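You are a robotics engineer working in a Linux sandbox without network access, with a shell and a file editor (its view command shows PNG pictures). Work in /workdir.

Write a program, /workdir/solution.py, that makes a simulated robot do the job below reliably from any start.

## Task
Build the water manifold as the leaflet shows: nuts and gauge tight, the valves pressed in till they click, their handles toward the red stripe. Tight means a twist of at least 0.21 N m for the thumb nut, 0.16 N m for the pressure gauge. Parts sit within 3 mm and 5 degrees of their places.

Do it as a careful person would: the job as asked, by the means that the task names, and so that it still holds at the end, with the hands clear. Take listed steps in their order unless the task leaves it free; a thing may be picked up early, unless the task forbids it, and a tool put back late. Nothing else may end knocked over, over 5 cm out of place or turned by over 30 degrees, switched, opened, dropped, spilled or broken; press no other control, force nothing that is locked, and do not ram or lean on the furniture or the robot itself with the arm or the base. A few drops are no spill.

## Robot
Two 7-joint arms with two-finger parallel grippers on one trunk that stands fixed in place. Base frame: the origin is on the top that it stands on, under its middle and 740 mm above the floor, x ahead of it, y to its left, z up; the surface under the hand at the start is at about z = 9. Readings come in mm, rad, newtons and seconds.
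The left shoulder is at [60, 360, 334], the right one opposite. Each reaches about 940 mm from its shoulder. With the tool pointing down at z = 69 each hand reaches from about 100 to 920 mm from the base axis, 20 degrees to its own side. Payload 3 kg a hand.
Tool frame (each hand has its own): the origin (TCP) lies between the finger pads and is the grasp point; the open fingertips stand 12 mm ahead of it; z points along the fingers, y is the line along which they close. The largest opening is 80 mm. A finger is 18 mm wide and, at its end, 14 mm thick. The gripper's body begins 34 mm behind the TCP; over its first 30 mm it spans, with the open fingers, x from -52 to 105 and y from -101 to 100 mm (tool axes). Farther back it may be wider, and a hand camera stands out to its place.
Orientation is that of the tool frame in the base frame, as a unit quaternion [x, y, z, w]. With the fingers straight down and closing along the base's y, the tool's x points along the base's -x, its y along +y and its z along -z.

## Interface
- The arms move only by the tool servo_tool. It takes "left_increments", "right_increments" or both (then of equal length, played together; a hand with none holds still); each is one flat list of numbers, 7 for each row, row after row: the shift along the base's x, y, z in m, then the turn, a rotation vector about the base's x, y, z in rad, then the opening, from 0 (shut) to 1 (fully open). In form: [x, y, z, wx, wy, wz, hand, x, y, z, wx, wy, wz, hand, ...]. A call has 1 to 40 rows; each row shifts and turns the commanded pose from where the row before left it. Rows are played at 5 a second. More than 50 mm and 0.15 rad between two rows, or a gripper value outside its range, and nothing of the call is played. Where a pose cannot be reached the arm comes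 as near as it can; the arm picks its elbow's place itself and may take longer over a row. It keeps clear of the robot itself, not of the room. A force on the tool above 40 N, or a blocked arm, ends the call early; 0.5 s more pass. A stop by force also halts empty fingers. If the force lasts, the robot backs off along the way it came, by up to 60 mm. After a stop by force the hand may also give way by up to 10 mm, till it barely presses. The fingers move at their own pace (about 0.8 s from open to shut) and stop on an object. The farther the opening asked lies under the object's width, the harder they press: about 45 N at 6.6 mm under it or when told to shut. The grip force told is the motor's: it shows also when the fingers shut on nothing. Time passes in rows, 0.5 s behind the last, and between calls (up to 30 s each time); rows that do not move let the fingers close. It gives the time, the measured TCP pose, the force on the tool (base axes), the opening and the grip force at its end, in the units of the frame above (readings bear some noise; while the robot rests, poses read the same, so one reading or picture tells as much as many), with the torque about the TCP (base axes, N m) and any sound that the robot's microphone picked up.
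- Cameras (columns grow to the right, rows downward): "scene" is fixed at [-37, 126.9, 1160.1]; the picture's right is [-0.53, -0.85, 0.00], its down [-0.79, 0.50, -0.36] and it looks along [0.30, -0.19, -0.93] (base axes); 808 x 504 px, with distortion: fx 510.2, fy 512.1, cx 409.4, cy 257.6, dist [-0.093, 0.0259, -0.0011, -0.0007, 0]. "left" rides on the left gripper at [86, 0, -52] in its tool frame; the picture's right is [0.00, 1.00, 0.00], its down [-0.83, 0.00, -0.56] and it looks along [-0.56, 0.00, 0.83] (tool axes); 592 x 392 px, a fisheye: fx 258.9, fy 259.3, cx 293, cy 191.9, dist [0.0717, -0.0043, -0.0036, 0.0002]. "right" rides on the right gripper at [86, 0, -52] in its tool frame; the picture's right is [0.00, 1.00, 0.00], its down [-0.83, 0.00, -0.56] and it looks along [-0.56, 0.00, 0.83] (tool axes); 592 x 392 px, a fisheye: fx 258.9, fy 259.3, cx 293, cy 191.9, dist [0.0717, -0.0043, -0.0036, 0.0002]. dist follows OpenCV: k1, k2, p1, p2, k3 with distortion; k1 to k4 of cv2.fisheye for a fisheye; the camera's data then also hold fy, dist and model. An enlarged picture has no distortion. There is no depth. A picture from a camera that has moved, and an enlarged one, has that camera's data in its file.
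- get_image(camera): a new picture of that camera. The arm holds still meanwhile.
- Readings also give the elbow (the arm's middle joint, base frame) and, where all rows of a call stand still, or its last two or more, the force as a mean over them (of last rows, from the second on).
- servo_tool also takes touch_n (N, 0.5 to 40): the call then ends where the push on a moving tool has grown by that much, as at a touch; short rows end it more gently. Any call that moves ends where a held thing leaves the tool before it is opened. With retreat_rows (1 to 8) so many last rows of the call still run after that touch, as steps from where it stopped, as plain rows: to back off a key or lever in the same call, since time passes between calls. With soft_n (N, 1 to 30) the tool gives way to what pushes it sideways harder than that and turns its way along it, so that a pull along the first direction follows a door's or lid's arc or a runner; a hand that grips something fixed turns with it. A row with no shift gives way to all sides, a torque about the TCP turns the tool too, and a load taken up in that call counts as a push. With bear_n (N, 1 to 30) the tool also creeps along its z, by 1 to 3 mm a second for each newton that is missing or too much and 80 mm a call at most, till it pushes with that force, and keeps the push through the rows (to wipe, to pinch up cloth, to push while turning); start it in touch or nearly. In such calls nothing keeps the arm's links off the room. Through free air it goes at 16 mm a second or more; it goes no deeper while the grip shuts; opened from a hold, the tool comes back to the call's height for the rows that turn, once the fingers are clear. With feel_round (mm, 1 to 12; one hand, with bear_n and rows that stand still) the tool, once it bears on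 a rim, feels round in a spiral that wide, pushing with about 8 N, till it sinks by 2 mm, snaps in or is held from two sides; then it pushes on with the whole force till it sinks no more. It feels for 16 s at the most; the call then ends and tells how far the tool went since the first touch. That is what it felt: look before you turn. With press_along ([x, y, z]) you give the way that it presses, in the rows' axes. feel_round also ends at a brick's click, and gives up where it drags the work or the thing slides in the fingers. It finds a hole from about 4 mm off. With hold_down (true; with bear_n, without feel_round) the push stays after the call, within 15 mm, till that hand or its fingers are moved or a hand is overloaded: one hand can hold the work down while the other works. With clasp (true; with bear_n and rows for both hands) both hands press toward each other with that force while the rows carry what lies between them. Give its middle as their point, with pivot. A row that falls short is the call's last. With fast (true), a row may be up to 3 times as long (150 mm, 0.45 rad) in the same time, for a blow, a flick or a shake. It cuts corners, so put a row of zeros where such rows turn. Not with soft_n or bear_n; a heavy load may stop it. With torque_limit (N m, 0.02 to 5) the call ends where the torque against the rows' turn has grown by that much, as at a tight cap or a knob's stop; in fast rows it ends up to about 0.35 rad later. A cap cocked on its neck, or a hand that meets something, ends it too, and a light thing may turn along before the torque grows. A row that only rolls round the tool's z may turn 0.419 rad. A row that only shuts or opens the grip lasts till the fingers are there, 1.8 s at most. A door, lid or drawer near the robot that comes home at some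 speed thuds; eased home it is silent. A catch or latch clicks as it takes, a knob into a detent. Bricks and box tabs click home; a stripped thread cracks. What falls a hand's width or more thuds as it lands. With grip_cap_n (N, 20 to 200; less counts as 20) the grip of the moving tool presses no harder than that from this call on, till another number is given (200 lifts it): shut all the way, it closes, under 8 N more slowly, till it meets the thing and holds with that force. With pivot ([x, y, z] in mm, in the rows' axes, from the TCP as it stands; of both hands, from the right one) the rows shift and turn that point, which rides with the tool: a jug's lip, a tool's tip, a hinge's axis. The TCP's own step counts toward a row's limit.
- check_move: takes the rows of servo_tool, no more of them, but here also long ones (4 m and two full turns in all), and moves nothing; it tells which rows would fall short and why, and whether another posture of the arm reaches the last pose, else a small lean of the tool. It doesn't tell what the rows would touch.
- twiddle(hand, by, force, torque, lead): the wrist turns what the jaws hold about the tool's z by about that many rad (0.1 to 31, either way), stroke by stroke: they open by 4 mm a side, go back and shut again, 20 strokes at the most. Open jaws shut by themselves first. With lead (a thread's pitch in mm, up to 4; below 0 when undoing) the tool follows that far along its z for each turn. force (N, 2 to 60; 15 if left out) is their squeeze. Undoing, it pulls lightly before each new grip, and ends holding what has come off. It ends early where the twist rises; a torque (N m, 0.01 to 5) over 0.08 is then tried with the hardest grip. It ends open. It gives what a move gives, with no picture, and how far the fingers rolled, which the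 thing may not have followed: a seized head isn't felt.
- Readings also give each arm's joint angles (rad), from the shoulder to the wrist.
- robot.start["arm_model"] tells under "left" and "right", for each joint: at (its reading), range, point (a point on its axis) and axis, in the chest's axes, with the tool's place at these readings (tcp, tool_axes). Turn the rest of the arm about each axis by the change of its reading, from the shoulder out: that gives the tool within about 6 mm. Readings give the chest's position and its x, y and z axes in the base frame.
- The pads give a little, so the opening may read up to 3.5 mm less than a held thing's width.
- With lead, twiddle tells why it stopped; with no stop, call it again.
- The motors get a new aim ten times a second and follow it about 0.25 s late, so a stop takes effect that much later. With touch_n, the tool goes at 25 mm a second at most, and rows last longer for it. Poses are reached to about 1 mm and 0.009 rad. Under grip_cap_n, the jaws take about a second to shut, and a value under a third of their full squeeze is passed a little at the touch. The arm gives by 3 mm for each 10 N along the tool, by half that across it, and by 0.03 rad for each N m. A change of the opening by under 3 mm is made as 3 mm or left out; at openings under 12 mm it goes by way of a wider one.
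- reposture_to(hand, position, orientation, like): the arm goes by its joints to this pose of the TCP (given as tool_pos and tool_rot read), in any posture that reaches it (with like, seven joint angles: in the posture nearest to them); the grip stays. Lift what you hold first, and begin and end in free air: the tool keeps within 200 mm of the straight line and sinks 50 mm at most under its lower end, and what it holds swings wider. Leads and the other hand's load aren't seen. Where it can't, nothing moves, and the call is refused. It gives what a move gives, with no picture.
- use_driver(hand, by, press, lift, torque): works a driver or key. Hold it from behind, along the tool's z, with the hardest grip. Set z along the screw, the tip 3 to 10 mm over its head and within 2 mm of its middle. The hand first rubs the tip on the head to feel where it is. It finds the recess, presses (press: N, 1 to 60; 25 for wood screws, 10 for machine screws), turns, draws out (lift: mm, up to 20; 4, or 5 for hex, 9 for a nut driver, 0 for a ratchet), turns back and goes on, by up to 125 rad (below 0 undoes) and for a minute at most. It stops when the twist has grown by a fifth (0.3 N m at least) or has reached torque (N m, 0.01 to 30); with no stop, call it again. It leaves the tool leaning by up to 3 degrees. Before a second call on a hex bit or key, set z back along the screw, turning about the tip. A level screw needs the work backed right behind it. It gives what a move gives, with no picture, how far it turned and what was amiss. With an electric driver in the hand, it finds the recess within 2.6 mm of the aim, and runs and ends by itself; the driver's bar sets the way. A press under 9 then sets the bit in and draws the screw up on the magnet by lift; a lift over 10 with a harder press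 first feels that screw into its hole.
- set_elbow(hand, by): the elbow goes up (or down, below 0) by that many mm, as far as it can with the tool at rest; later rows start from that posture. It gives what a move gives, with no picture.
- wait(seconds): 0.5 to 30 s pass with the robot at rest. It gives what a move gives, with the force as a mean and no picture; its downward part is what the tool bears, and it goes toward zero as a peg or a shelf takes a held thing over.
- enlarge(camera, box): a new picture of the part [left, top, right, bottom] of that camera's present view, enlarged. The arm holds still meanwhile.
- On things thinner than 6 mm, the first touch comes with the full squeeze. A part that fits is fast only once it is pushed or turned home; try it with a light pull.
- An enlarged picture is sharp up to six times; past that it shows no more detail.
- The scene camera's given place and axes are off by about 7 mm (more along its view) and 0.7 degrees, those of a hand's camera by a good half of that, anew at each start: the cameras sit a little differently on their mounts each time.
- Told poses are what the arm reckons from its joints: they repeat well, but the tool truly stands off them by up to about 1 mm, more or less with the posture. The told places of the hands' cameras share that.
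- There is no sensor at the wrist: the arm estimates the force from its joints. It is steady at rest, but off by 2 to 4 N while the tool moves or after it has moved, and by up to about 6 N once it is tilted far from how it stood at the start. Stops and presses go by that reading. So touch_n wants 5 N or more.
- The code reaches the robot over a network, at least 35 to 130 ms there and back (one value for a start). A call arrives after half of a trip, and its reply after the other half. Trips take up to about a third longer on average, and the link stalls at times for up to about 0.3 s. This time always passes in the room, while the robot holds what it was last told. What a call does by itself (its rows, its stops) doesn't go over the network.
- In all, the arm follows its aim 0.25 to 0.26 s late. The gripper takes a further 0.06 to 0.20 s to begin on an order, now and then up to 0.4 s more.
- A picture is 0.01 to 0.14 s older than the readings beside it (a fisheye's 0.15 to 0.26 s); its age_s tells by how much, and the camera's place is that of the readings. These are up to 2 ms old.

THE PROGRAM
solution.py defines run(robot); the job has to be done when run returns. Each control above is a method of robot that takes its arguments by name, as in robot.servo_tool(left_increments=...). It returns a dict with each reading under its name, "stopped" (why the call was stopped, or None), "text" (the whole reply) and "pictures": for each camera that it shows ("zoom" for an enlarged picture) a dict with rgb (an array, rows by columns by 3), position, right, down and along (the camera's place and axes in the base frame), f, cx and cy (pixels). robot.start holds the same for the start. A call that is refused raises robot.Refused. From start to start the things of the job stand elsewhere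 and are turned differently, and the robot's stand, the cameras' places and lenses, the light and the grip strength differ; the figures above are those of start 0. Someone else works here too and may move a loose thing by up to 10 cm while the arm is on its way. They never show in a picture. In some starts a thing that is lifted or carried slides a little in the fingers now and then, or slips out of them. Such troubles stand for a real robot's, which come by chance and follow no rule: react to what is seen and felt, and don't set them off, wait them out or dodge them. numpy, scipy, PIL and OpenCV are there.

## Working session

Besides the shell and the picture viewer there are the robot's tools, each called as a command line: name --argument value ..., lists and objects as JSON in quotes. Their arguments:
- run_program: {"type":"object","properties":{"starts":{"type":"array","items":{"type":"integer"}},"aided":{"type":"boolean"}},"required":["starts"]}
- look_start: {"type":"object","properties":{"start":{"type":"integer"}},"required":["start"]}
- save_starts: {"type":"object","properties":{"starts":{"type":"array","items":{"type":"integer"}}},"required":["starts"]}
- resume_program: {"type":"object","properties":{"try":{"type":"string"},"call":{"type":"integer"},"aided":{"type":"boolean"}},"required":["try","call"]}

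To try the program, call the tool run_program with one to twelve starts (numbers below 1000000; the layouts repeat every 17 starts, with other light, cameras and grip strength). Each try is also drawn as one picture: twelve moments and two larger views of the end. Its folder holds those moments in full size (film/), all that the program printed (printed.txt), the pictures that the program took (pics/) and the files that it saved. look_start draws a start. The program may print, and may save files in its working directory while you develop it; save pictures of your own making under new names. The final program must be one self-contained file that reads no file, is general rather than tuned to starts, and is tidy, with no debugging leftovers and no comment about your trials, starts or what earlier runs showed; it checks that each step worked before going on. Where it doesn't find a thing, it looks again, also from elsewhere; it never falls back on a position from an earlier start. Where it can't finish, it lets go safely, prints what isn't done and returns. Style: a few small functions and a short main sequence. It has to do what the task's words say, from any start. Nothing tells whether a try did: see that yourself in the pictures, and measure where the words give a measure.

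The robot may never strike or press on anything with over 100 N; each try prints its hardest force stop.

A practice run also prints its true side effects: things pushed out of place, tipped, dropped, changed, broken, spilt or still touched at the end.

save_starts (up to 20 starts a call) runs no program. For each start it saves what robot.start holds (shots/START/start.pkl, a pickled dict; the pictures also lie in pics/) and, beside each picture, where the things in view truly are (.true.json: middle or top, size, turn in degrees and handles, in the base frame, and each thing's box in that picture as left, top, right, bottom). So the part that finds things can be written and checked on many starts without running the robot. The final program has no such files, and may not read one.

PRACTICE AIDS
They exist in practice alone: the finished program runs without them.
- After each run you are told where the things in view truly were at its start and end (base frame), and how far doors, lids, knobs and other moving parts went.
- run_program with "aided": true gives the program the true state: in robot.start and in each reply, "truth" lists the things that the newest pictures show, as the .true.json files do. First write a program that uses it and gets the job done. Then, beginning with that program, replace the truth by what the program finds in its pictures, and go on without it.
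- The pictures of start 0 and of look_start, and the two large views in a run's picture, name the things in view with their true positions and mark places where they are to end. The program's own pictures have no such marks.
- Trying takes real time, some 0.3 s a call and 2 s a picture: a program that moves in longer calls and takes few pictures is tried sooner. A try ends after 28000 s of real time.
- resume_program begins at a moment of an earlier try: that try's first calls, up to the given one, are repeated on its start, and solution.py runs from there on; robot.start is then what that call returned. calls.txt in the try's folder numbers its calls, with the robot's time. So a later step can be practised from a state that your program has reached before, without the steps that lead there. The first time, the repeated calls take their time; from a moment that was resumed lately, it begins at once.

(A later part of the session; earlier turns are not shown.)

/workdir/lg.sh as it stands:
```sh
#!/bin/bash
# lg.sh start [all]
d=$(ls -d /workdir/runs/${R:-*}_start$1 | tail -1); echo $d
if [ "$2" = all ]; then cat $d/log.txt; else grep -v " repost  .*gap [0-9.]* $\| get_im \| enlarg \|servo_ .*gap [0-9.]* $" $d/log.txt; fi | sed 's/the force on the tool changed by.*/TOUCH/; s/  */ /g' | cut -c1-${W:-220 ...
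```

```bash
cd /workdir && cat src/work.py src/main.py
```

```text
# ---------------------------------------------------------------- taking parts

HELD, SLIPPED = [.04, .04, .04, .01, .03, .02], [1, .04, 1, .01, 1, .02]


def look_about(cell, place, distance, *views):
    """Pictures of a place from two sides, with those that there are already."""
    def from_aside(_, ways):
        return 6 * (1 - ways[:, 2]) + sum(25 * np.maximum(0, ways @ unit(view.T[:3, 3] - place) - 0.8) for view in views)

    while len(views) < 2:
        views += (cell.look(go_look(cell, cell.arms, place, distance, (0.1, 0.4, 0.65, 0.9), from_aside)),)
    return views


def seek_missing(cell, place):
    """Seek the parts whose place is not known: about a place, then on the whole bench."""
    if any(part.T is None for part in cell.parts):
        with contextlib.suppress(Trouble):
            find_parts(cell, look_about(cell, place * [1, 1, 0], 330), place, (220, 220))
    if any(part.T is None for part in cell.parts):
        find_parts(cell, overview(cell, cell.rng.uniform(-70, 70, 2)), apply(cell.plate.T, (40, 0, 0)), (400, 740))


def inspect(cell, part):
    """Look at a part from two sides and learn how it, and what lies about it, stands now; whether it is still there."""
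    middle = part.middle
    views = look_about(cell, middle, 210 + part.kind.radius / 2)
    for other in cell.parts:
        if other.T is not None and not other.step and norm(other.middle - middle) < 150 + other.kind.radius:
            mask_known(views, cell.things(other))
            if other is part or other.kind.match(views, other.T[None])[1] > 0.8:
                other.T = search(other.kind, views, cell.things(other), apply(other.T, [other.kind.heart]), other.T)
    find_parts(cell, views, middle, (140, 140))
    return part.T is not None and norm(part.middle - middle) < 40


def choose(cell, kind, goal):
    """The part of a kind to take next, freshly seen; one that lies at the goal comes first."""
    for _ in range(3):
        loose, place = [part for part in cell.parts if part.kind is kind and not part.step and part.T is not None], goal
        if loose:
            part = min(loose, key=lambda part: (norm(part.middle - goal) > 70, part.tries // 2))
            place = part.middle
            if inspect(cell, part):
                return part
        seek_missing(cell, place)
    raise Trouble(f"no {kind.name} is to be seen")


def close_up(cell, arm, kind, T):
    arm.rest()
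    return cell.look(arm, apply(T, kind.corners))


def grasp(arm, part, k):
    """From before a grasp: go in, close the fingers and see that they hold the part."""
    before, opening, goal, width = arm.T, arm.opening, part.T @ part.kind.grasps[k], part.kind.widths[k]
    if not arm.slide(goal @ shift(z=-BACK / 3), touch_n=8)["stopped"]:
        arm.slide(goal, touch_n=8)
    if apart(arm.T, goal)[0] < 3.5:
        arm.grip(0)
        if -4.5 < arm.gap - width < 4:
            arm.load, arm.width, arm.sure, part.step, part.tries = part, arm.gap, False, None, 0
            arm.hold = part.kind.grasps[k] @ pose((inv(goal) @ arm.T)[:3, 3] * [1, 0, 1])
            return
        arm.grip(opening)
    part.missed.append(goal)
    arm.slide(before, touch_n=15)
    raise Trouble(f"the {part.kind.name} was not where the fingers went")


def measure_hold(cell, arm, *views):
    """See how the part lies between the fingers, where it may have slid or tipped; the picture of that."""
    def fit(hold, shares, reaches):
        T, quality = kind.fit(views, arm.T @ inv(hold), cell.things(), slack_along(arm.T, shares), reaches)
        return inv(T) @ arm.T, quality

    def score(found):
        return found[1] - 0.15 - np.dot(apart(found[0], arm.hold), (0.004, 0.3))

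    arm.rest()
    if arm.gap < arm.width - 4:
        raise Trouble(f"the {arm.load.kind.name} has slipped out")
    kind, views = arm.load.kind, [cell.look(arm), *views]
    hold, quality = fit(arm.hold, HELD, (5, 3, 2, 1.2))
    note("hold", kind.name, (inv(hold) - inv(arm.hold))[:3, 3], np.degrees(rotvec(inv(hold) @ arm.hold)), "q %.2f" % quality, err(cell, kind, arm.T @ inv(hold)))
    if quality < 0.58:
        slid = [fit(arm.hold @ inv(pose((x, 0, z), Y * tip)), SLIPPED, (8, 3))
                for x in (-9, 0, 9) for z in (-4, 5, 14) for tip in np.linspace(-0.45, 0.45, 5)]
        best = max((fit(each, SLIPPED, (3, 2, 1.2)) for each, _ in sorted(slid, key=score)[-4:]), key=score)
        note("slid?", (inv(best[0]) - inv(arm.hold))[:3, 3], np.degrees(rotvec(inv(best[0]) @ arm.hold)), "q %.2f score %.2f" % (best[1], score(best)), err(cell, kind, arm.T @ inv(best[0])))
        hold = best[0] if score(best) > quality else hold
    arm.sure = len(views) > 1 or (arm.sure or quality > 0.45) and not has_slid(arm.hold, hold)
    arm.hold = hold
    return views[0]


def has_slid(before, hold):
    return np.greater(apart(before, hold), (4, 0.06)).any()


def drag_clear(cell, part):
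    """Slide a part out of a tight spot, with the shut fingertips on top of it."""
    def drag(arm, way, q):
        note("drag", part.kind.name, arm.name, part.middle, way)
        arm.grip(0)
        travel(cell, arm, q)
        arm.check_reach(-BACK * Z)
        arm.slide(shift(z=-BACK - 20) @ arm.T, 3, touch_n=6)
        arm.play(way / 30, (0, 0, 0), 30, bear_n=7, press_along=[0, 0, -1])
        arm.slide(shift(z=BACK) @ arm.T, 8)
        part.T = pose(way) @ part.T

    first_that_works(drag, draggings(cell, part)[:15])


def approach(cell, options):
    """Bring an opened hand before the first of the grasps that it can get to; the arm and that grasp."""
    def go(arm, k, opening, q):
        arm.grip(opening)
        travel(cell, arm, q)
        arm.check_reach(BACK * arm.T[:3, 2])

    return first_that_works(go, options[:12])[:2]


def pick_up(cell, kind, goals):
    """Take up a loose part of a kind in a way that leads to one of the goals."""
    part = choose(cell, kind, goals[0, :3, 3])
    part.tries += 1
    if part.tries % 4 == 0 or not (options := pickings(cell, part, goals)):
        drag_clear(cell, part)
        raise Trouble(f"the {kind.name} lay in a tight spot")
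    arm, k = approach(cell, options)
    note("pick", kind.name, arm.name, arm.opening, kind.grasps[k][:3, 3], kind.grasps[k][:3, 2], (part.T @ kind.grasps[k])[:3, 2])
    view, slack = close_up(cell, arm, kind, part.T), LEVEL.copy()
    slack[:3, :3] = np.eye(3) - 0.98 * np.outer(*[unit(part.middle - view.T[:3, 3])] * 2)
    T, quality = kind.fit([view], part.T, cell.things(part), slack)
    note("last look", (T - part.T)[:3, 3], np.degrees(rotvec(T @ inv(part.T))), "q %.2f" % quality, err(cell, kind, T))
    if quality < 0.35:
        raise Trouble(f"the {kind.name} has been moved")
    part.T = T
    grasp(arm, part, k)
    if arm.slide(shift(z=15) @ arm.T, touch_n=15)["stopped"] and arm.gap > arm.width - 4:
        let_go(arm, TIGHT)
        raise Trouble(f"the {kind.name} is stuck")
    arm.slide(shift(z=kind.radius / 2) @ arm.T @ shift(z=-BACK * 0.7), 8, touch_n=20)
    measure_hold(cell, arm)


def present(cell, giver, costs):
    """Bring the other hand before one of the cheapest grasps, and see the hold with both cameras; that grasp and its picture."""
    def meet(k, q_giver, q_taker):
        note("meet", kind.widths[k], kind.grasps[k][:3, 3], kind.grasps[k][:3, 2], giver.chain.forward(q_giver[None])[0][0][:3, 2:].T)
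        taker.grip(kind.widths[k] + SPARE)
        travel(cell, giver, q_giver)
        swing_to(cell, taker, q_taker)

    kind, taker = giver.load.kind, cell.other(giver)
    costs = costs + kind.beside(giver.hold, round(giver.gap) + 1)
    options = [(k, *meeting(cell, giver, kind.grasps[k])) for k in np.argsort(costs)[:4] if costs[k] < np.inf]
    options.sort(key=lambda option: costs[option[0]] + option[1])
    k, _, _ = first_that_works(meet, [(k, *postures) for k, cost, *postures in options if cost < 60])
    view = close_up(cell, taker, kind, giver.T @ inv(giver.hold))
    measure_hold(cell, giver, view)
    return k, view


def hand_over(cell, giver, goals):
    """Pass the part to the other hand, which takes it by a grasp that leads to a goal, unless it has slid meanwhile."""
    part, kind, taker, before = giver.load, giver.load.kind, cell.other(giver), giver.hold
    k, view = present(cell, giver, prospects(cell, kind, goals)[taker])
    if has_slid(before, giver.hold) or kind.beside(giver.hold, round(giver.gap) - 4)[k] == np.inf:
        return
    T = giver.T @ inv(giver.hold)
    part.T, quality = kind.fit([view], T, [], FREE * 0.03)
    note("taker sees", (inv(T) @ part.T)[:3, 3], np.degrees(rotvec(inv(T) @ part.T)), "q %.2f" % quality, err(cell, kind, part.T))
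    grasp(taker, part, k)
    let_go(giver, SPARE)
    measure_hold(cell, taker)


def fetch(cell, kind, goals):
    """Get a part of a kind into a hand that can put it at one of the goals; that arm."""
    if not any(arm.load for arm in cell.arms):
        pick_up(cell, kind, goals)
    for _ in range(6):
        arm = max(cell.arms, key=lambda arm: bool(arm.load))
        if placings(cell, arm, kind, goals, arm.hold[None], [arm.gap])[0][0] > 30:
            hand_over(cell, arm, goals)
        elif arm.sure:
            return arm
        else:
            present(cell, arm, kind.costs)
    raise Trouble(f"the {kind.name} cannot be brought to its place")


def let_go(arm, spare):
    """Open the fingers and draw back."""
    arm.load.T, arm.load = arm.T @ inv(arm.hold), None
    arm.grip(max(arm.width + spare, arm.gap))
    arm.slide(arm.T @ shift(z=-BACK), 10)


def over_free_spot(cell, arm):
    """Bring what the hand holds over a free spot of the bench."""
    kind, spots = arm.load.kind, grid(cell.plate.T[:3, 3], (180, 540), 60).reshape(-1, 3)
    poses = shift(z=2) @ rest_poses(kind, spots)[::3]
    room = gaps(kind.shape, poses, cell.things()[1:])
    poses, room = poses[room > 10], room[room > 10]
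    fits = gaps(hand_shape(round(arm.gap) + SPARE, BACK), poses @ arm.hold, cell.things(), 12) > 1
    some = cell.rng.permutation(np.flatnonzero(fits))[:250]
    tools = poses[some] @ arm.hold
    q, cost = reach_costs(cell, arm, tools, kind.hover @ tools)
    best = np.argsort(cost + norm(tools[:, :2, 3] - (400, 0), axis=1) / 100 - room[some] / 5)[:5]
    first_that_works(travel, [(cell, arm, q[k]) for k in best if cost[k] < np.inf])


def set_down(arm):
    """Lower what the hand holds till it rests, and let go."""
    arm.slide(shift(z=-5 - apply(arm.T @ inv(arm.hold), arm.load.kind.corners)[:, 2].min()) @ arm.T, 3, touch_n=6)
    let_go(arm, SPARE)


def recover(cell, keep):
    """After trouble: seek a part that has left the fingers, and keep or lay down one that has not."""
    for arm in cell.arms:
        if arm.load:
            arm.grip(0)
            if arm.gap < 3:
                arm.load.T, arm.load = None, None
                arm.slide(shift(z=BACK) @ arm.T, 8, touch_n=15)
                arm.grip(80)
                seek_missing(cell, arm.T[:3, 3])
            elif arm.gap < arm.width - 4 or not keep:
                over_free_spot(cell, arm)
                set_down(arm)


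# ---------------------------------------------------------------- putting parts in

PITCH = 1.5
SEATED = np.diag([.3, .3, .3, .05, .05, .3])


@dataclasses.dataclass
class Step:
    """One part to put in: its seat on its base, how high over it the part enters and rests, and what makes it fast."""
    name: str
    base: str
    seat: np.ndarray
    enters: float
    rests: float = 0
    fasten: object = None


def back_out(arm, why):
    """Lift the held part off its place and tell the trouble."""
    arm.slide(arm.load.kind.hover @ arm.T, touch_n=15)
    raise Trouble(f"the {arm.load.kind.name} {why}")


def aim(cell, arm, base, seat):
    """See the held part and its place in the same picture; the tool's pose with the part seated."""
    view = measure_hold(cell, arm)
    if not arm.sure:
        back_out(arm, "has slid in the fingers")
    others = [thing for thing in cell.things() if thing[1] is not base.T] + [(arm.load.kind.shape, arm.T @ inv(arm.hold))]
    place, fits = base.kind.fit([view], base.T, others, np.diag([.1, .1, .02, .002, .002, .005]), (3, 2, 1.2))
    note("aim", (place @ seat - base.T @ seat)[:3, 3], "q %.2f" % fits)
    return place @ seat @ arm.hold


def put_in(cell, arm, base, step):
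    """Bring the held part over its place and lower it till it rests there; the tool's pose with the part seated."""
    kind = arm.load.kind
    _, (k,), (q,) = placings(cell, arm, kind, base.T @ step.seat @ kind.turns, arm.hold[None], [arm.gap])
    seat = step.seat @ kind.turns[k]
    travel(cell, arm, q)
    for height in (step.enters + 10, step.enters + 3):
        seated = aim(cell, arm, base, seat)
        arm.slide(shift(z=height) @ seated, 4, touch_n=8)
    arm.slide(shift(z=step.rests - 3) @ seated, 2, touch_n=6)
    note("left", (arm.T - seated)[:3, 3])
    if (arm.T - seated)[2, 3] > step.rests + 2.5:
        arm.play((0, 0, 0), (0, 0, 0), 3, bear_n=8, feel_round=3, press_along=[0, 0, -1])
        note("left after feeling", (arm.T - seated)[:3, 3])
    if (arm.T - seated)[2, 3] > step.rests + 2.5 or arm.gap < arm.width - 4:
        back_out(arm, "does not go in")
    return seated


def swivel(arm, angle, **guards):
    """Turn the held part about its own upright axis, as far as the wrist allows."""
    limits = arm.q[6] - np.array([arm.chain.low[6] + 0.1, arm.chain.high[6] - 0.1])
    angle = np.clip(angle, *sorted(limits * (arm.chain.axis[6] @ arm.chain.tool[:3, 2])))
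    offset = (arm.T @ inv(arm.hold) - arm.T)[:3, 3] * [1, 1, 0]
    arm.play((0, 0, 0), Z * angle / 22, 22, pivot=offset.tolist(), **guards)


def catch_thread(arm):
    """Turn the part under a light push, see by a pull that it has caught, and centre the open hand on it."""
    axis = (arm.T @ inv(arm.hold))[:3, 3]
    swivel(arm, -2.4, bear_n=6, torque_limit=0.2)
    started = arm.T
    reply = arm.slide(shift(z=6) @ started, 0.6, touch_n=9)
    note("pull", reply["stopped"], (arm.T - started)[:3, 3])
    if (arm.T - started)[2, 3] > 3:
        back_out(arm, "has not caught its thread")
    arm.slide(started, 1, touch_n=6)
    arm.grip(arm.width + 8)
    arm.slide(pose((*axis[:2], arm.T[2, 3]), Z * heading(arm.T[:3, 1])) @ spin(Z, -np.pi / 2) @ DOWN, 1, touch_n=8)


def screw(torque, arm, seated):
    """Turn the part down on its thread till it is tight."""
    catch_thread(arm)
    for _ in range(6):
        if (left := (arm.T - seated)[2, 3]) > -4.5:
            reply = arm.call("twiddle", hand=arm.name, by=float(np.clip(4.5 * left, 8, 28)), lead=0.9 * PITCH, torque=torque)
            note("left", (arm.T - seated)[:3, 3])
            if "twist" in (reply["stopped"] or ""):
                return True
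    return False


def press(arm, seated):
    """Push the part home till it clicks."""
    for force in (30, 37):
        if not arm.load.clicked:
            arm.slide(shift(z=-15) @ seated, 1, touch_n=force)
            note("left", (arm.T - seated)[:3, 3])
    return arm.load.clicked or (arm.T - seated)[2, 3] < 3


def square_up(part, goals):
    """Take a part to stand upright over the nearest goal, and square unless it is plainly turned; that goal and turn."""
    goal = min(goals, key=lambda goal: apart(goal, part.T)[1])
    off = inv(goal) @ part.T
    turn = heading(off[:3, 0]) if off[0, 0] < 0.95 else 0
    part.T = goal @ pose(Z * max(0, off[2, 3]), Z * turn)
    return goal, turn


def make_fast(arm, step, seated):
    """Fasten the held part where it needs that, and let go of it."""
    arm.load.fast = not step.fasten or step.fasten(arm, seated)
    arm.load.step = step
    let_go(arm, TIGHT + 1)


def grip_again(cell, part, goals):
    """Grip a part that stands in its place, turn it square and fasten it anew."""
    step, (goal, turn), part.tries = part.step, square_up(part, goals), part.tries + 1
    arm, k = approach(cell, [way for way in pickings(cell, part, goals) if part.kind.grasps[way[1], 2, 2] < -0.96])
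    note("again", part.kind.name, arm.name, arm.opening, part.kind.grasps[k][:3, 3], part.kind.grasps[k][:3, 2], turn)
    grasp(arm, part, k)
    if turn:
        swivel(arm, -turn, touch_n=20)
    make_fast(arm, step, pose(goal[:3, 3], (arm.T @ inv(arm.hold))[:3, :3]) @ arm.hold)


def deviation(cell, part, goals):
    """How far (mm, rad) pictures from two sides show the part off its goal; it may face the other way."""
    kind, (goal, _) = part.kind, square_up(part, goals)
    cell.arms[0].rest()
    views = [cell.look(arm) for arm in cell.arms if norm(arm.T[:3, 3] - part.middle) < 130]
    views = look_about(cell, part.middle, 180 + kind.radius / 2, *views)
    mask_known(views, [])
    fits = [kind.fit(views, part.T @ spin(Z, yaw), cell.things(part), SEATED, (5, 3, 2, 1.2))
            for yaw in ((0, np.pi) if len(goals) == 1 else (0,))]
    part.T, quality = max(fits, key=lambda found: found[1] + kind.share(views, found[0]))
    note("sits", part.kind.name, (part.T - goal)[:3, 3], np.degrees(rotvec(part.T @ inv(goal))), "q %.2f" % quality, err(cell, part.kind, part.T))
    return apart(part.T, goal) if quality > 0.35 else (np.inf, np.inf)


def install(cell, step):
    """Put a part in unless one stands there, and see that it is fast and sits; if it doesn't, mend that and tell the trouble."""
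    kind = kinds()[step.name]
    base = next((part for part in cell.parts if part.kind.name == step.base), cell.plate)
    goals = base.T @ step.seat @ kind.turns
    if not any(part.step is step for part in cell.parts):
        arm = fetch(cell, kind, goals)
        make_fast(arm, step, put_in(cell, arm, base, step))
    part = next(part for part in cell.parts if part.step is step)
    distance, angle = deviation(cell, part, goals)
    if not part.fast or distance > 2.8 + 0.4 * part.doubts or angle > 0.045 + 0.01 * part.doubts:
        part.doubts = min(part.doubts + 1, 2)
        if step.fasten and (part.fast or distance < 12):
            grip_again(cell, part, goals)
        else:
            part.step = None
        raise Trouble(f"the {kind.name} did not sit in its place")


STEPS = [Step("blue bar", "plate", shift(45, 0, 26.2), 18), Step("red bar", "plate", shift(-45, 0, 26.2), 18),
         *(Step("strap", "plate", shift(0, y, 47.2), 24) for y in STUDS),
         *(Step("nut", "plate", shift(0, y, 64), 16, 8, functools.partial(screw, 0.33)) for y in STUDS),
         Step("gauge", "blue bar", shift(0, GAUGE_PORT, 37.8), 8, 4.5, functools.partial(screw, 0.27)),
         *(Step(f"{colour} valve", f"{colour} bar", pose((0, y, 30.8), Z * np.pi), 15, 7, press)
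           for colour in ("blue", "red") for y in PORTS)]


def persist(cell, action, *arguments):
    """Try an action till it works, ten times at most."""
    for arm in cell.arms:
        arm.chain.shunned.clear()
    for attempt in range(10):
        try:
            return action(cell, *arguments)
        except Trouble as trouble:
            print(f"Trouble: {trouble}")
            note("TROUBLE", trouble)
            with contextlib.suppress(Trouble):
                recover(cell, keep=attempt % 3 < 2)
    raise Trouble("given up")


def run(robot):
    cell, todo = Cell(robot), list(STEPS)
    cell.start = robot.start
    with contextlib.suppress(Trouble):
        survey(cell)
        seek_missing(cell, cell.plate.T[:3, 3])
        while todo:
            save(cell, "s%d" % (13 - len(todo)))
            persist(cell, install, todo[0])
            todo.pop(0)
    for arm in cell.arms:
        with contextlib.suppress(Trouble):
            recover(cell, keep=False)
        with contextlib.suppress(Trouble):
            if arm.load:
                set_down(arm)
            park(cell, arm, [cell.other(arm).q])
    print("Not done: " + ", ".join(step.name for step in todo) if todo else "The manifold is built.")
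    final(cell)
```

```bash
cd /workdir && R=029 ./lg.sh 79 | tail -150
```

```text
 [416.22 69.48 207.07]]
 # hold nut [ 0.6 0.13 -0.08] [-0. -0.06 -0.01] q 0.57 ERR [ 0.4 0.4 -0.7] tilt 107/112
 # slid? [ 0.37 0.04 -0.69] [-0.01 -4.08 -0.03] q 0.68 score 0.50 ERR [ 0.4 0. -1. ] tilt 111/112
 # taker sees [ 0.11 -0.25 -0.04] [0.01 0.06 0. ] q 0.64 ERR [ 0.4 0.5 -0.9] tilt 108/112
 # hold nut [ 0.06 0.23 -0.19] [-0. -0.07 -0. ] q 0.64 ERR [ 0.3 -0.3 -0.1] tilt 108/112
 # meet 31 [ 0. 0. 15.5] [ 0. 0. -1.] [[ -0.09 -0.99 0.06]
 [426.2 64.56 177.72]]
 # hold nut [0.21 0.1 0.12] [-0. -0.1 0. ] q 0.78 ERR [ 1. 0.8 -0.3] tilt 87/88
 # taker sees [-0. 0.05 -0.02] [-0.01 0.01 0. ] q 0.85 ERR [ 1. 0.8 -0.2] tilt 87/88
 # hold nut [-0.2 -0.18 -0.16] [ 0.01 0.07 -0. ] q 0.63 ERR [ 0.8 0.7 -0.6] tilt 87/88
 # hold nut [-0.03 -0.22 0.11] [ 0.01 0.1 -0. ] q 0.62 ERR [ 0.5 -0.6 -1. ] tilt 0/4
 # aim [ 0.44 -0.94 -0.03] q 0.32
 # hold nut [-0.02 -0.08 0.03] [ 0.01 0.06 -0. ] q 0.65 ERR [ 0.6 0.3 -1. ] tilt 0/4
 # aim [ 0.52 -0.62 -0.06] q 0.38
445 1020s/1635 R servo_ {'touch_n': 6} d=[ -0.17 -0.08 -13.81] [340.9 173.5 84.9] F [ 1.1 -0.4 0. ] gap 30.6 stopped in row 7 (right hand): TOUCH
 # left [0.37 0.78 5.91]
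447 1028s/1654 R servo_ {'touch_n': 9} d=[0. 0. 6.] [339.2 174.9 84.5] F [ 2. 0. -0.6] gap 30.4 stopped in row 11 (right hand): TOUCH
 # pull stopped in row 11 (right hand): TOUCH
451 1096s/1736 R twiddl {'by': 23.88906856394435, 'lead': 1.35, 'torque': 0.33} [340.1 174.8 81.1] F [-0.5 -1. -0.2] gap 47.7 fingers rolled: 16.581 | strokes: 6
 # left [-0.43 2.08 2.11]
452 1147s/1800 R twiddl {'by': 9.489068563944336, 'lead': 1.35, 'torque': 0.33} [340.3 174.2 79. ] F [ 0. -0.9 -1. ] gap 47.9 fingers rolled: 9.495 | strokes: 5
 # left [-0.23 1.48 0.01]
453 1149s/1802 R twiddl {'by': 8.0, 'lead': 1.35, 'torque': 0.33} [340.3 174.2 79. ] F [ 0. -0.9 -0.6] gap 30.8 stopped: the force on the tool passed its limit at 40 N (the readings are from after the stop); the commande
 # left [-0.23 1.48 0.01]
454 1181s/1848 R twiddl {'by': 8.0, 'lead': 1.35, 'torque': 0.33} [340. 174.4 77.7] F [ 0.2 0.2 -1.3] gap 47.5 fingers rolled: 7.994 | strokes: 4
 # left [-0.53 1.68 -1.29]
455 1206s/1889 R twiddl {'by': 8.0, 'lead': 1.35, 'torque': 0.33} [340.5 174.3 77.9] F [-0.5 -0.4 -0.6] gap 47.9 fingers rolled: 1.536 | strokes: 3 | stopped: the twist at the wrist rose to the torque asked for
 # left [-0.03 1.58 -1.09]
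 # sits nut [ 0.69 1.59 -0.88] [-0.1 0.14 -0.04] q 0.60 ERR [ 0.8 0.7 -0.8] tilt 0/0
SAVED s6 call 463
 # search blue valve [ 488.77 -164.74 12.24] [ 0. 1. -0.] score 1.30 ERR [-0.2 0.3 0.2] tilt 90/91
 # search gauge [ 572.49 -104.17 20.85] [ 0. -0. 1.] score 1.39 ERR [ 0.5 0.8 -0.1] tilt 0/0
 # pick gauge right 62 [ 0. 0. 31.] [ 0. 0. -1.] [ 0. 0. -1.]
 # last look [-0.49 -1.05 -0.79] [ 0. 0. -18.44] q 0.70 ERR [-0. -0.2 -0.9] tilt 0/0
 # hold gauge [-0.42 -0.02 -0.61] [0. 0.09 0. ] q 0.93 ERR [0. 0.1 0.1] tilt 0/0
 # hold gauge [ 0.13 -0.19 0.14] [ 0. 0.18 -0. ] q 0.77 ERR [-0.5 0.3 -0.2] tilt 0/0
 # aim [ 2.1 0.43 -0.03] q 0.63
 # hold gauge [ 0.1 -0.17 0.11] [ 0.01 0.05 -0. ] q 0.91 ERR [ 0.2 -0. -0.4] tilt 0/0
 # aim [ 2.04 0.53 -0.03] q 0.74
493 1269s/1966 R servo_ {'touch_n': 6} d=[-0.45 -0.16 -9.34] [385.7 225.6 100.2] F [ 1.5 -1.1 -0.7] gap 49.5 stopped in row 5 (right hand): TOUCH
 # left [-0.05 0.46 5.34]
494 1273s/1976 R servo_ {'pivot': [0.3127073074876989, 0.44191778657955183, -0.0], 'bear_n': 6, 'torque_limit': 0.2} d=[0. 0. 0.] [385.4 223.9 97.9] F [ 0.4 -0.3 -0.2] gap 49.5 stopped in row 9 (right hand): the torque g
 # pull None [0. 0.1 5.6]
 # TROUBLE the gauge has not caught its thread
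 # hold gauge [0.36 0.01 0.47] [-0. -0.17 -0. ] q 0.46 ERR [ 1. -0.5 -1.5] tilt 0/8
 # slid? [-3.31 0.09 -0.52] [-0.04 -7.31 -0.03] q 0.78 score 0.59 ERR [ 0.4 0.4 -0.7] tilt 7/8
 # TROUBLE the gauge has slid in the fingers
 # meet 50 [ 0. 0. 31.] [-0.13 -0.22 0.97] [[ -0.24 0.96 0.13]
 [461.28 82.93 181.29]]
 # hold gauge [ 0.79 0.39 -0.61] [-0.01 -0.11 -0.01] q 0.64 ERR [ 0.8 0.3 -0.2] tilt 101/103
 # taker sees [-0.03 0.21 0.22] [ 0.07 -0.14 0. ] q 0.63 ERR [ 0.6 0. -0.2] tilt 101/103
 # hold gauge [0.22 0.1 0.38] [ 0. -0.19 -0. ] q 0.40 ERR [ 0.8 -0.6 -0.2] tilt 102/103
 # slid? [ 0.98 0.55 -0.23] [ 0.02 -3.66 -0.01] q 0.67 score 0.50 ERR [ 0.6 -0.1 -0.6] tilt 105/103
 # meet 50 [ 0. 0. 31.] [ 0. 0. -1.] [[ 0.12 -0.99 -0.12]
 [451.62 46.55 151.86]]
 # hold gauge [ 0.03 0.19 -0.15] [ 0. 0.28 -0. ] q 0.73 ERR [0.1 0.1 0.5] tilt 86/85
 # taker sees [ 0.02 -0.05 0.07] [-0.13 -0.04 0. ] q 0.91 ERR [ 0.1 -0. 0.5] tilt 86/85
 # hold gauge [-0.21 -0.24 -0.31] [ 0. -0.08 0. ] q 0.61 ERR [ 0.2 -0.3 -0.2] tilt 86/85
 # hold gauge [ 0.23 -0.06 0.31] [ 0.01 0.17 -0. ] q 0.62 ERR [ 0.2 0.2 -0.3] tilt 0/1
 # aim [ 2.16 0.53 -0.01] q 0.69
 # hold gauge [-0.11 0.05 0.02] [ 0.02 0.21 -0. ] q 0.87 ERR [-0.3 0.6 -0.6] tilt 1/2
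 # aim [ 1.74 0.69 -0.02] q 0.72
542 1358s/2121 R servo_ {'touch_n': 6} d=[-0.07 0.15 -9.69] [385.2 225.8 100.3] F [-1.1 3.4 -2.5] gap 49.4 stopped in row 5 (right hand): TOUCH
 # left [-0.33 0.35 4.09]
543 1361s/2127 R servo_ {'pivot': [0.1066970658939681, 0.3067758966795111, -0.0], 'bear_n': 6, 'torque_limit': 0.2} d=[0. 0. 0.] [385.1 225.7 100.2] F [0.8 0.6 1. ] gap 49.4 stopped in row 7 (right hand): the torque grew
544 1363s/2132 R servo_ {'touch_n': 9} d=[0. 0. 6.] [385.1 225.7 100.2] F [ 1. 0. -0.3] gap 49.4 stopped in row 9 (right hand): TOUCH
 # pull stopped in row 9 (right hand): TOUCH
548 1435s/2235 R twiddl {'by': 17.93903861120115, 'lead': 1.35, 'torque': 0.27} [385.1 225.9 96.9] F [ 0.6 -1.2 -0.7] gap 74.2 fingers rolled: 17.942 | strokes: 7
 # left [-0.43 0.45 0.69]
549 1458s/2268 R twiddl {'by': 8.0, 'lead': 1.35, 'torque': 0.27} [384.9 226.3 97. ] F [-0.1 0. -0.8] gap 74.1 fingers rolled: 0.017 | strokes: 2 | stopped: the twist at the wrist rose to the torque asked for
 # left [-0.63 0.85 0.79]
 # sits gauge [ 0.23 2.71 -2.82] [0.19 0.45 0.06] q 0.59 ERR [-0.7 1.7 -2.6] tilt 0/0
 # again gauge right 62 [ 0. 0. 31.] [ 0. 0. -1.] 0
565 1484s/2296 R servo_ {'pivot': [0.39502396468373036, 0.18778559784027493, -0.0], 'bear_n': 6, 'torque_limit': 0.2} d=[0. 0. 0.] [385.3 226. 95.2] F [-1.2 -0.8 0.7] gap 49.5 stopped in row 2 (right hand): the torque gr
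566 1486s/2302 R servo_ {'touch_n': 9} d=[0. 0. 6.] [385.3 226. 95.2] F [-1.6 -1. 0.4] gap 49.5 stopped in row 9 (right hand): TOUCH
 # pull stopped in row 9 (right hand): TOUCH
570 1503s/2326 R twiddl {'by': 8.0, 'lead': 1.35, 'torque': 0.27} [385.3 225.6 95.1] F [-0.2 -0.1 -1. ] gap 74.7 fingers rolled: 0.017 | strokes: 2 | stopped: the twist at the wrist rose to the torque asked for
 # left [ 1.67 0.69 -0.09]
 # TROUBLE the gauge did not sit in its place
 # sits gauge [ 0.67 3. -3.03] [0.32 0.29 0.44] q 0.57 ERR [-0.3 2. -2.8] tilt 0/0
 # again gauge right 62 [ 0. 0. 31.] [ 0. 0. -1.] 0
586 1529s/2355 R servo_ {'pivot': [0.1944268296937821, 0.4962625370385467, -0.0], 'bear_n': 6, 'torque_limit': 0.2} d=[0. 0. 0.] [384.7 226.9 96.1] F [ 0.5 2.8 -0.7] gap 49.5 stopped in row 2 (right hand): the torque gre
587 1532s/2360 R servo_ {'touch_n': 9} d=[0. 0. 6.] [384.7 226.8 96.1] F [ 0.5 3.2 -0.6] gap 49.5 stopped in row 9 (right hand): TOUCH
 # pull stopped in row 9 (right hand): TOUCH
591 1548s/2382 R twiddl {'by': 8.0, 'lead': 1.35, 'torque': 0.27} [385.1 226.4 95.7] F [-0.6 -0.6 -1.3] gap 74.8 fingers rolled: 0.035 | strokes: 2 | stopped: the twist at the wrist rose to the torque asked for
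 # left [ 1.27 1.8 -0.19]
 # TROUBLE the gauge did not sit in its place
 # sits gauge [ 0.55 2.69 -2.67] [ 0.24 0.3 -0.61] q 0.65 ERR [-0.4 1.7 -2.4] tilt 0/0
 # again gauge right 62 [ 0. 0. 31.] [ 0. 0. -1.] 0
607 1576s/2412 R servo_ {'pivot': [0.2955863039143196, -0.07556932412290962, -0.0], 'bear_n': 6, 'torque_limit': 0.2} d=[0. 0. 0.] [384.5 226.4 96.1] F [-0.6 -0.1 1.4] gap 49.2 stopped in row 2 (right hand): the torque g
608 1578s/2417 R servo_ {'touch_n': 9} d=[0. 0. 6.] [384.5 226.4 96.1] F [-0.5 -1.4 1.1] gap 49.2 stopped in row 9 (right hand): TOUCH
 # pull stopped in row 9 (right hand): TOUCH
612 1594s/2441 R twiddl {'by': 8.0, 'lead': 1.35, 'torque': 0.27} [385. 225.5 95.7] F [-0.1 -0.7 -1.8] gap 74.8 fingers rolled: 0.035 | strokes: 2 | stopped: the twist at the wrist rose to the torque asked for
 # left [ 1.27 0.33 -0.3 ]
 # TROUBLE the gauge did not sit in its place
 # sits gauge [ 0.44 2.57 -2.86] [0.24 0.22 0.08] q 0.66 ERR [-0.6 1.6 -2.6] tilt 0/0
 # again gauge right 62 [ 0. 0. 31.] [ 0. 0. -1.] 0
628 1620s/2470 R servo_ {'pivot': [0.37063668305279407, -0.10737067007582368, -0.0], 'bear_n': 6, 'torque_limit': 0.2} d=[0. 0. 0.] [384.7 226.3 96.1] F [-0.6 1.3 1. ] gap 49.2 stopped in row 2 (right hand): the torque g
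629 1622s/2475 R servo_ {'touch_n': 9} d=[0. 0. 6.] [384.7 226.3 96.1] F [-0.3 -0.2 0.8] gap 49.2 stopped in row 7 (right hand): TOUCH
 # pull stopped in row 7 (right hand): TOUCH
633 1639s/2498 R twiddl {'by': 8.0, 'lead': 1.35, 'torque': 0.27} [385. 225.7 96.3] F [ 0.7 -1.2 -0.6] gap 74.7 fingers rolled: 0.017 | strokes: 2 | stopped: the twist at the wrist rose to the torque asked for
 # left [1.35 0.5 0.31]
 # TROUBLE the gauge did not sit in its place
 # sits gauge [ 0.68 2.42 -2.84] [0.2 0.08 0.32] q 0.59 ERR [-0.4 1.4 -2.6] tilt 0/0
 # again gauge right 62 [ 0. 0. 31.] [ 0. 0. -1.] 0
649 1666s/2528 R servo_ {'pivot': [0.18228215799695136, -0.10132160275048818, -0.0], 'bear_n': 6, 'torque_limit': 0.2} d=[0. 0. 0.] [384.9 226.3 95.8] F [-0.3 0.2 -1.1] gap 49.4 stopped in row 2 (right hand): the torque 
650 1669s/2534 R servo_ {'touch_n': 9} d=[0. 0. 6.] [384.9 226.3 95.8] F [-0.4 -1.3 -1.3] gap 49.4 stopped in row 9 (right hand): TOUCH
 # pull stopped in row 9 (right hand): TOUCH
654 1685s/2557 R twiddl {'by': 8.0, 'lead': 1.35, 'torque': 0.27} [385.3 224.6 95.7] F [-0.3 -0.3 -0.8] gap 74.8 fingers rolled: 0.035 | strokes: 2 | stopped: the twist at the wrist rose to the torque asked for
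 # left [ 1.46 -0.6 0.01]
 # TROUBLE the gauge did not sit in its place
 # sits gauge [ 0.25 2.57 -2.8 ] [ 0.29 0.33 -0.12] q 0.64 ERR [-0.7 1.5 -2.6] tilt 0/0
 # again gauge right 62 [ 0. 0. 31.] [ 0. 0. -1.] 0
670 1714s/2588 R servo_ {'pivot': [0.35664924231667783, 0.013256729950313684, -0.0], 'bear_n': 6, 'torque_limit': 0.2} d=[0. 0. 0.] [384.3 226.9 96.2] F [ 0.2 1.5 -0.3] gap 49.5 stopped in row 2 (right hand): the torque 
671 1716s/2592 R servo_ {'touch_n': 9} d=[0. 0. 6.] [384.3 226.8 96.2] F [ 0.7 2.8 -1. ] gap 49.5 stopped in row 7 (right hand): TOUCH
 # pull stopped in row 7 (right hand): TOUCH
672 1717s/2595 R servo_ {'touch_n': 6} d=[0. 0.1 0. ] [384.3 226.8 96.2] F [ 1.1 -0.4 -1.5] gap 49.5 stopped in row 1 (right hand): TOUCH
675 1733s/2618 R twiddl {'by': 8.0, 'lead': 1.35, 'torque': 0.27} [385. 225.5 96.4] F [-0.6 -0.2 -0.3] gap 74.8 fingers rolled: 0.035 | strokes: 2 | stopped: the twist at the wrist rose to the torque asked for
 # left [1.33 0.42 0.21]
 # TROUBLE the gauge did not sit in its place
 # sits gauge [ 0.47 2.63 -2.72] [0.28 0.35 0.52] q 0.60 ERR [-0.5 1.6 -2.5] tilt 0/0
 # again gauge right 62 [ 0. 0. 31.] [ 0. 0. -1.] 0
691 1761s/2647 R servo_ {'pivot': [0.0718872992643469, 0.6656870894373697, -0.0], 'bear_n': 6, 'torque_limit': 0.2} d=[0. 0. 0.] [385.1 225.6 95.3] F [ 1.2 -0.5 0.7] gap 49.2 stopped in row 2 (right hand): the torque gre
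692 1763s/2652 R servo_ {'touch_n': 9} d=[0. 0. 6.] [385.2 225.6 95.3] F [ 1.2 -1.8 0.5] gap 49.2 stopped in row 9 (right hand): TOUCH
 # pull stopped in row 9 (right hand): TOUCH
696 1780s/2676 R twiddl {'by': 8.0, 'lead': 1.35, 'torque': 0.27} [385.1 225.6 94.9] F [ 1.6 -1.3 -0.7] gap 74.7 fingers rolled: 0.017 | strokes: 2 | stopped: the twist at the wrist rose to the torque asked for
 # left [ 1.15 1.17 -0.29]
 # TROUBLE the gauge did not sit in its place
 # sits gauge [ 0.09 2.57 -3.19] [ 0.37 0.41 -0.48] q 0.62 ERR [-0.8 1.5 -3. ] tilt 0/0
 # again gauge right 62 [ 0. 0. 31.] [ 0. 0. -1.] 0
712 1807s/2704 R servo_ {'pivot': [0.33705141153308205, -0.02091150971673983, -0.0], 'bear_n': 6, 'torque_limit': 0.2} d=[0. 0. 0.] [384.5 226.4 96. ] F [0.1 1.4 0.7] gap 49.4 stopped in row 2 (right hand): the torque gr
713 1809s/2709 R servo_ {'touch_n': 9} d=[0. 0. 6.] [384.6 226.4 96. ] F [0. 0.3 0.1] gap 49.4 stopped in row 7 (right hand): TOUCH
 # pull stopped in row 7 (right hand): TOUCH
714 1810s/2711 R servo_ {'touch_n': 6} d=[-0.1 0. 0. ] [384.6 226.4 96. ] F [-0.1 -0.4 -0.7] gap 49.4 stopped in row 1 (right hand): TOUCH
717 1825s/2733 R twiddl {'by': 8.0, 'lead': 1.35, 'torque': 0.27} [384.9 225.8 95.7] F [ 0.4 -0.6 -0.5] gap 74.8 fingers rolled: 0.035 | strokes: 2 | stopped: the twist at the wrist rose to the torque asked for
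 # left [ 1.21 0.68 -0.19]
 # TROUBLE the gauge did not sit in its place
 # END hot water manifold [-46.1 13.6 49.3] -90.0 0
 # END cold water manifold [44. 13.2 49.3] -90.0 0
 # END clamp strap [ -1.8 134.9 55.3] -90.0 0
 # END clamp strap [ -0.1 -134.1 55.4] -90.0 0
 # END hot outlet valve [ -51.8 -505.5 12.5] 13.0 91
 # END hot outlet valve [ 73.4 -217.7 28.4] -90.0 47
 # END hot outlet valve [-170.5 -240.2 12.4] 73.0 91
 # END cold outlet valve [ 64.3 -518.7 12.4] -24.0 91
 # END cold outlet valve [ 151. -473.2 12.4] 155.0 91
 # END cold outlet valve [ -62.7 -212.5 12.4] 7.0 91
 # END thumb nut [ -1.8 135.9 73.3] -11.0 0
 # END thumb nut [ -0.1 -134.1 73.4] 139.0 0
 # END pressure gauge [ 44.6 -82.8 85.3] -94.0 0
```

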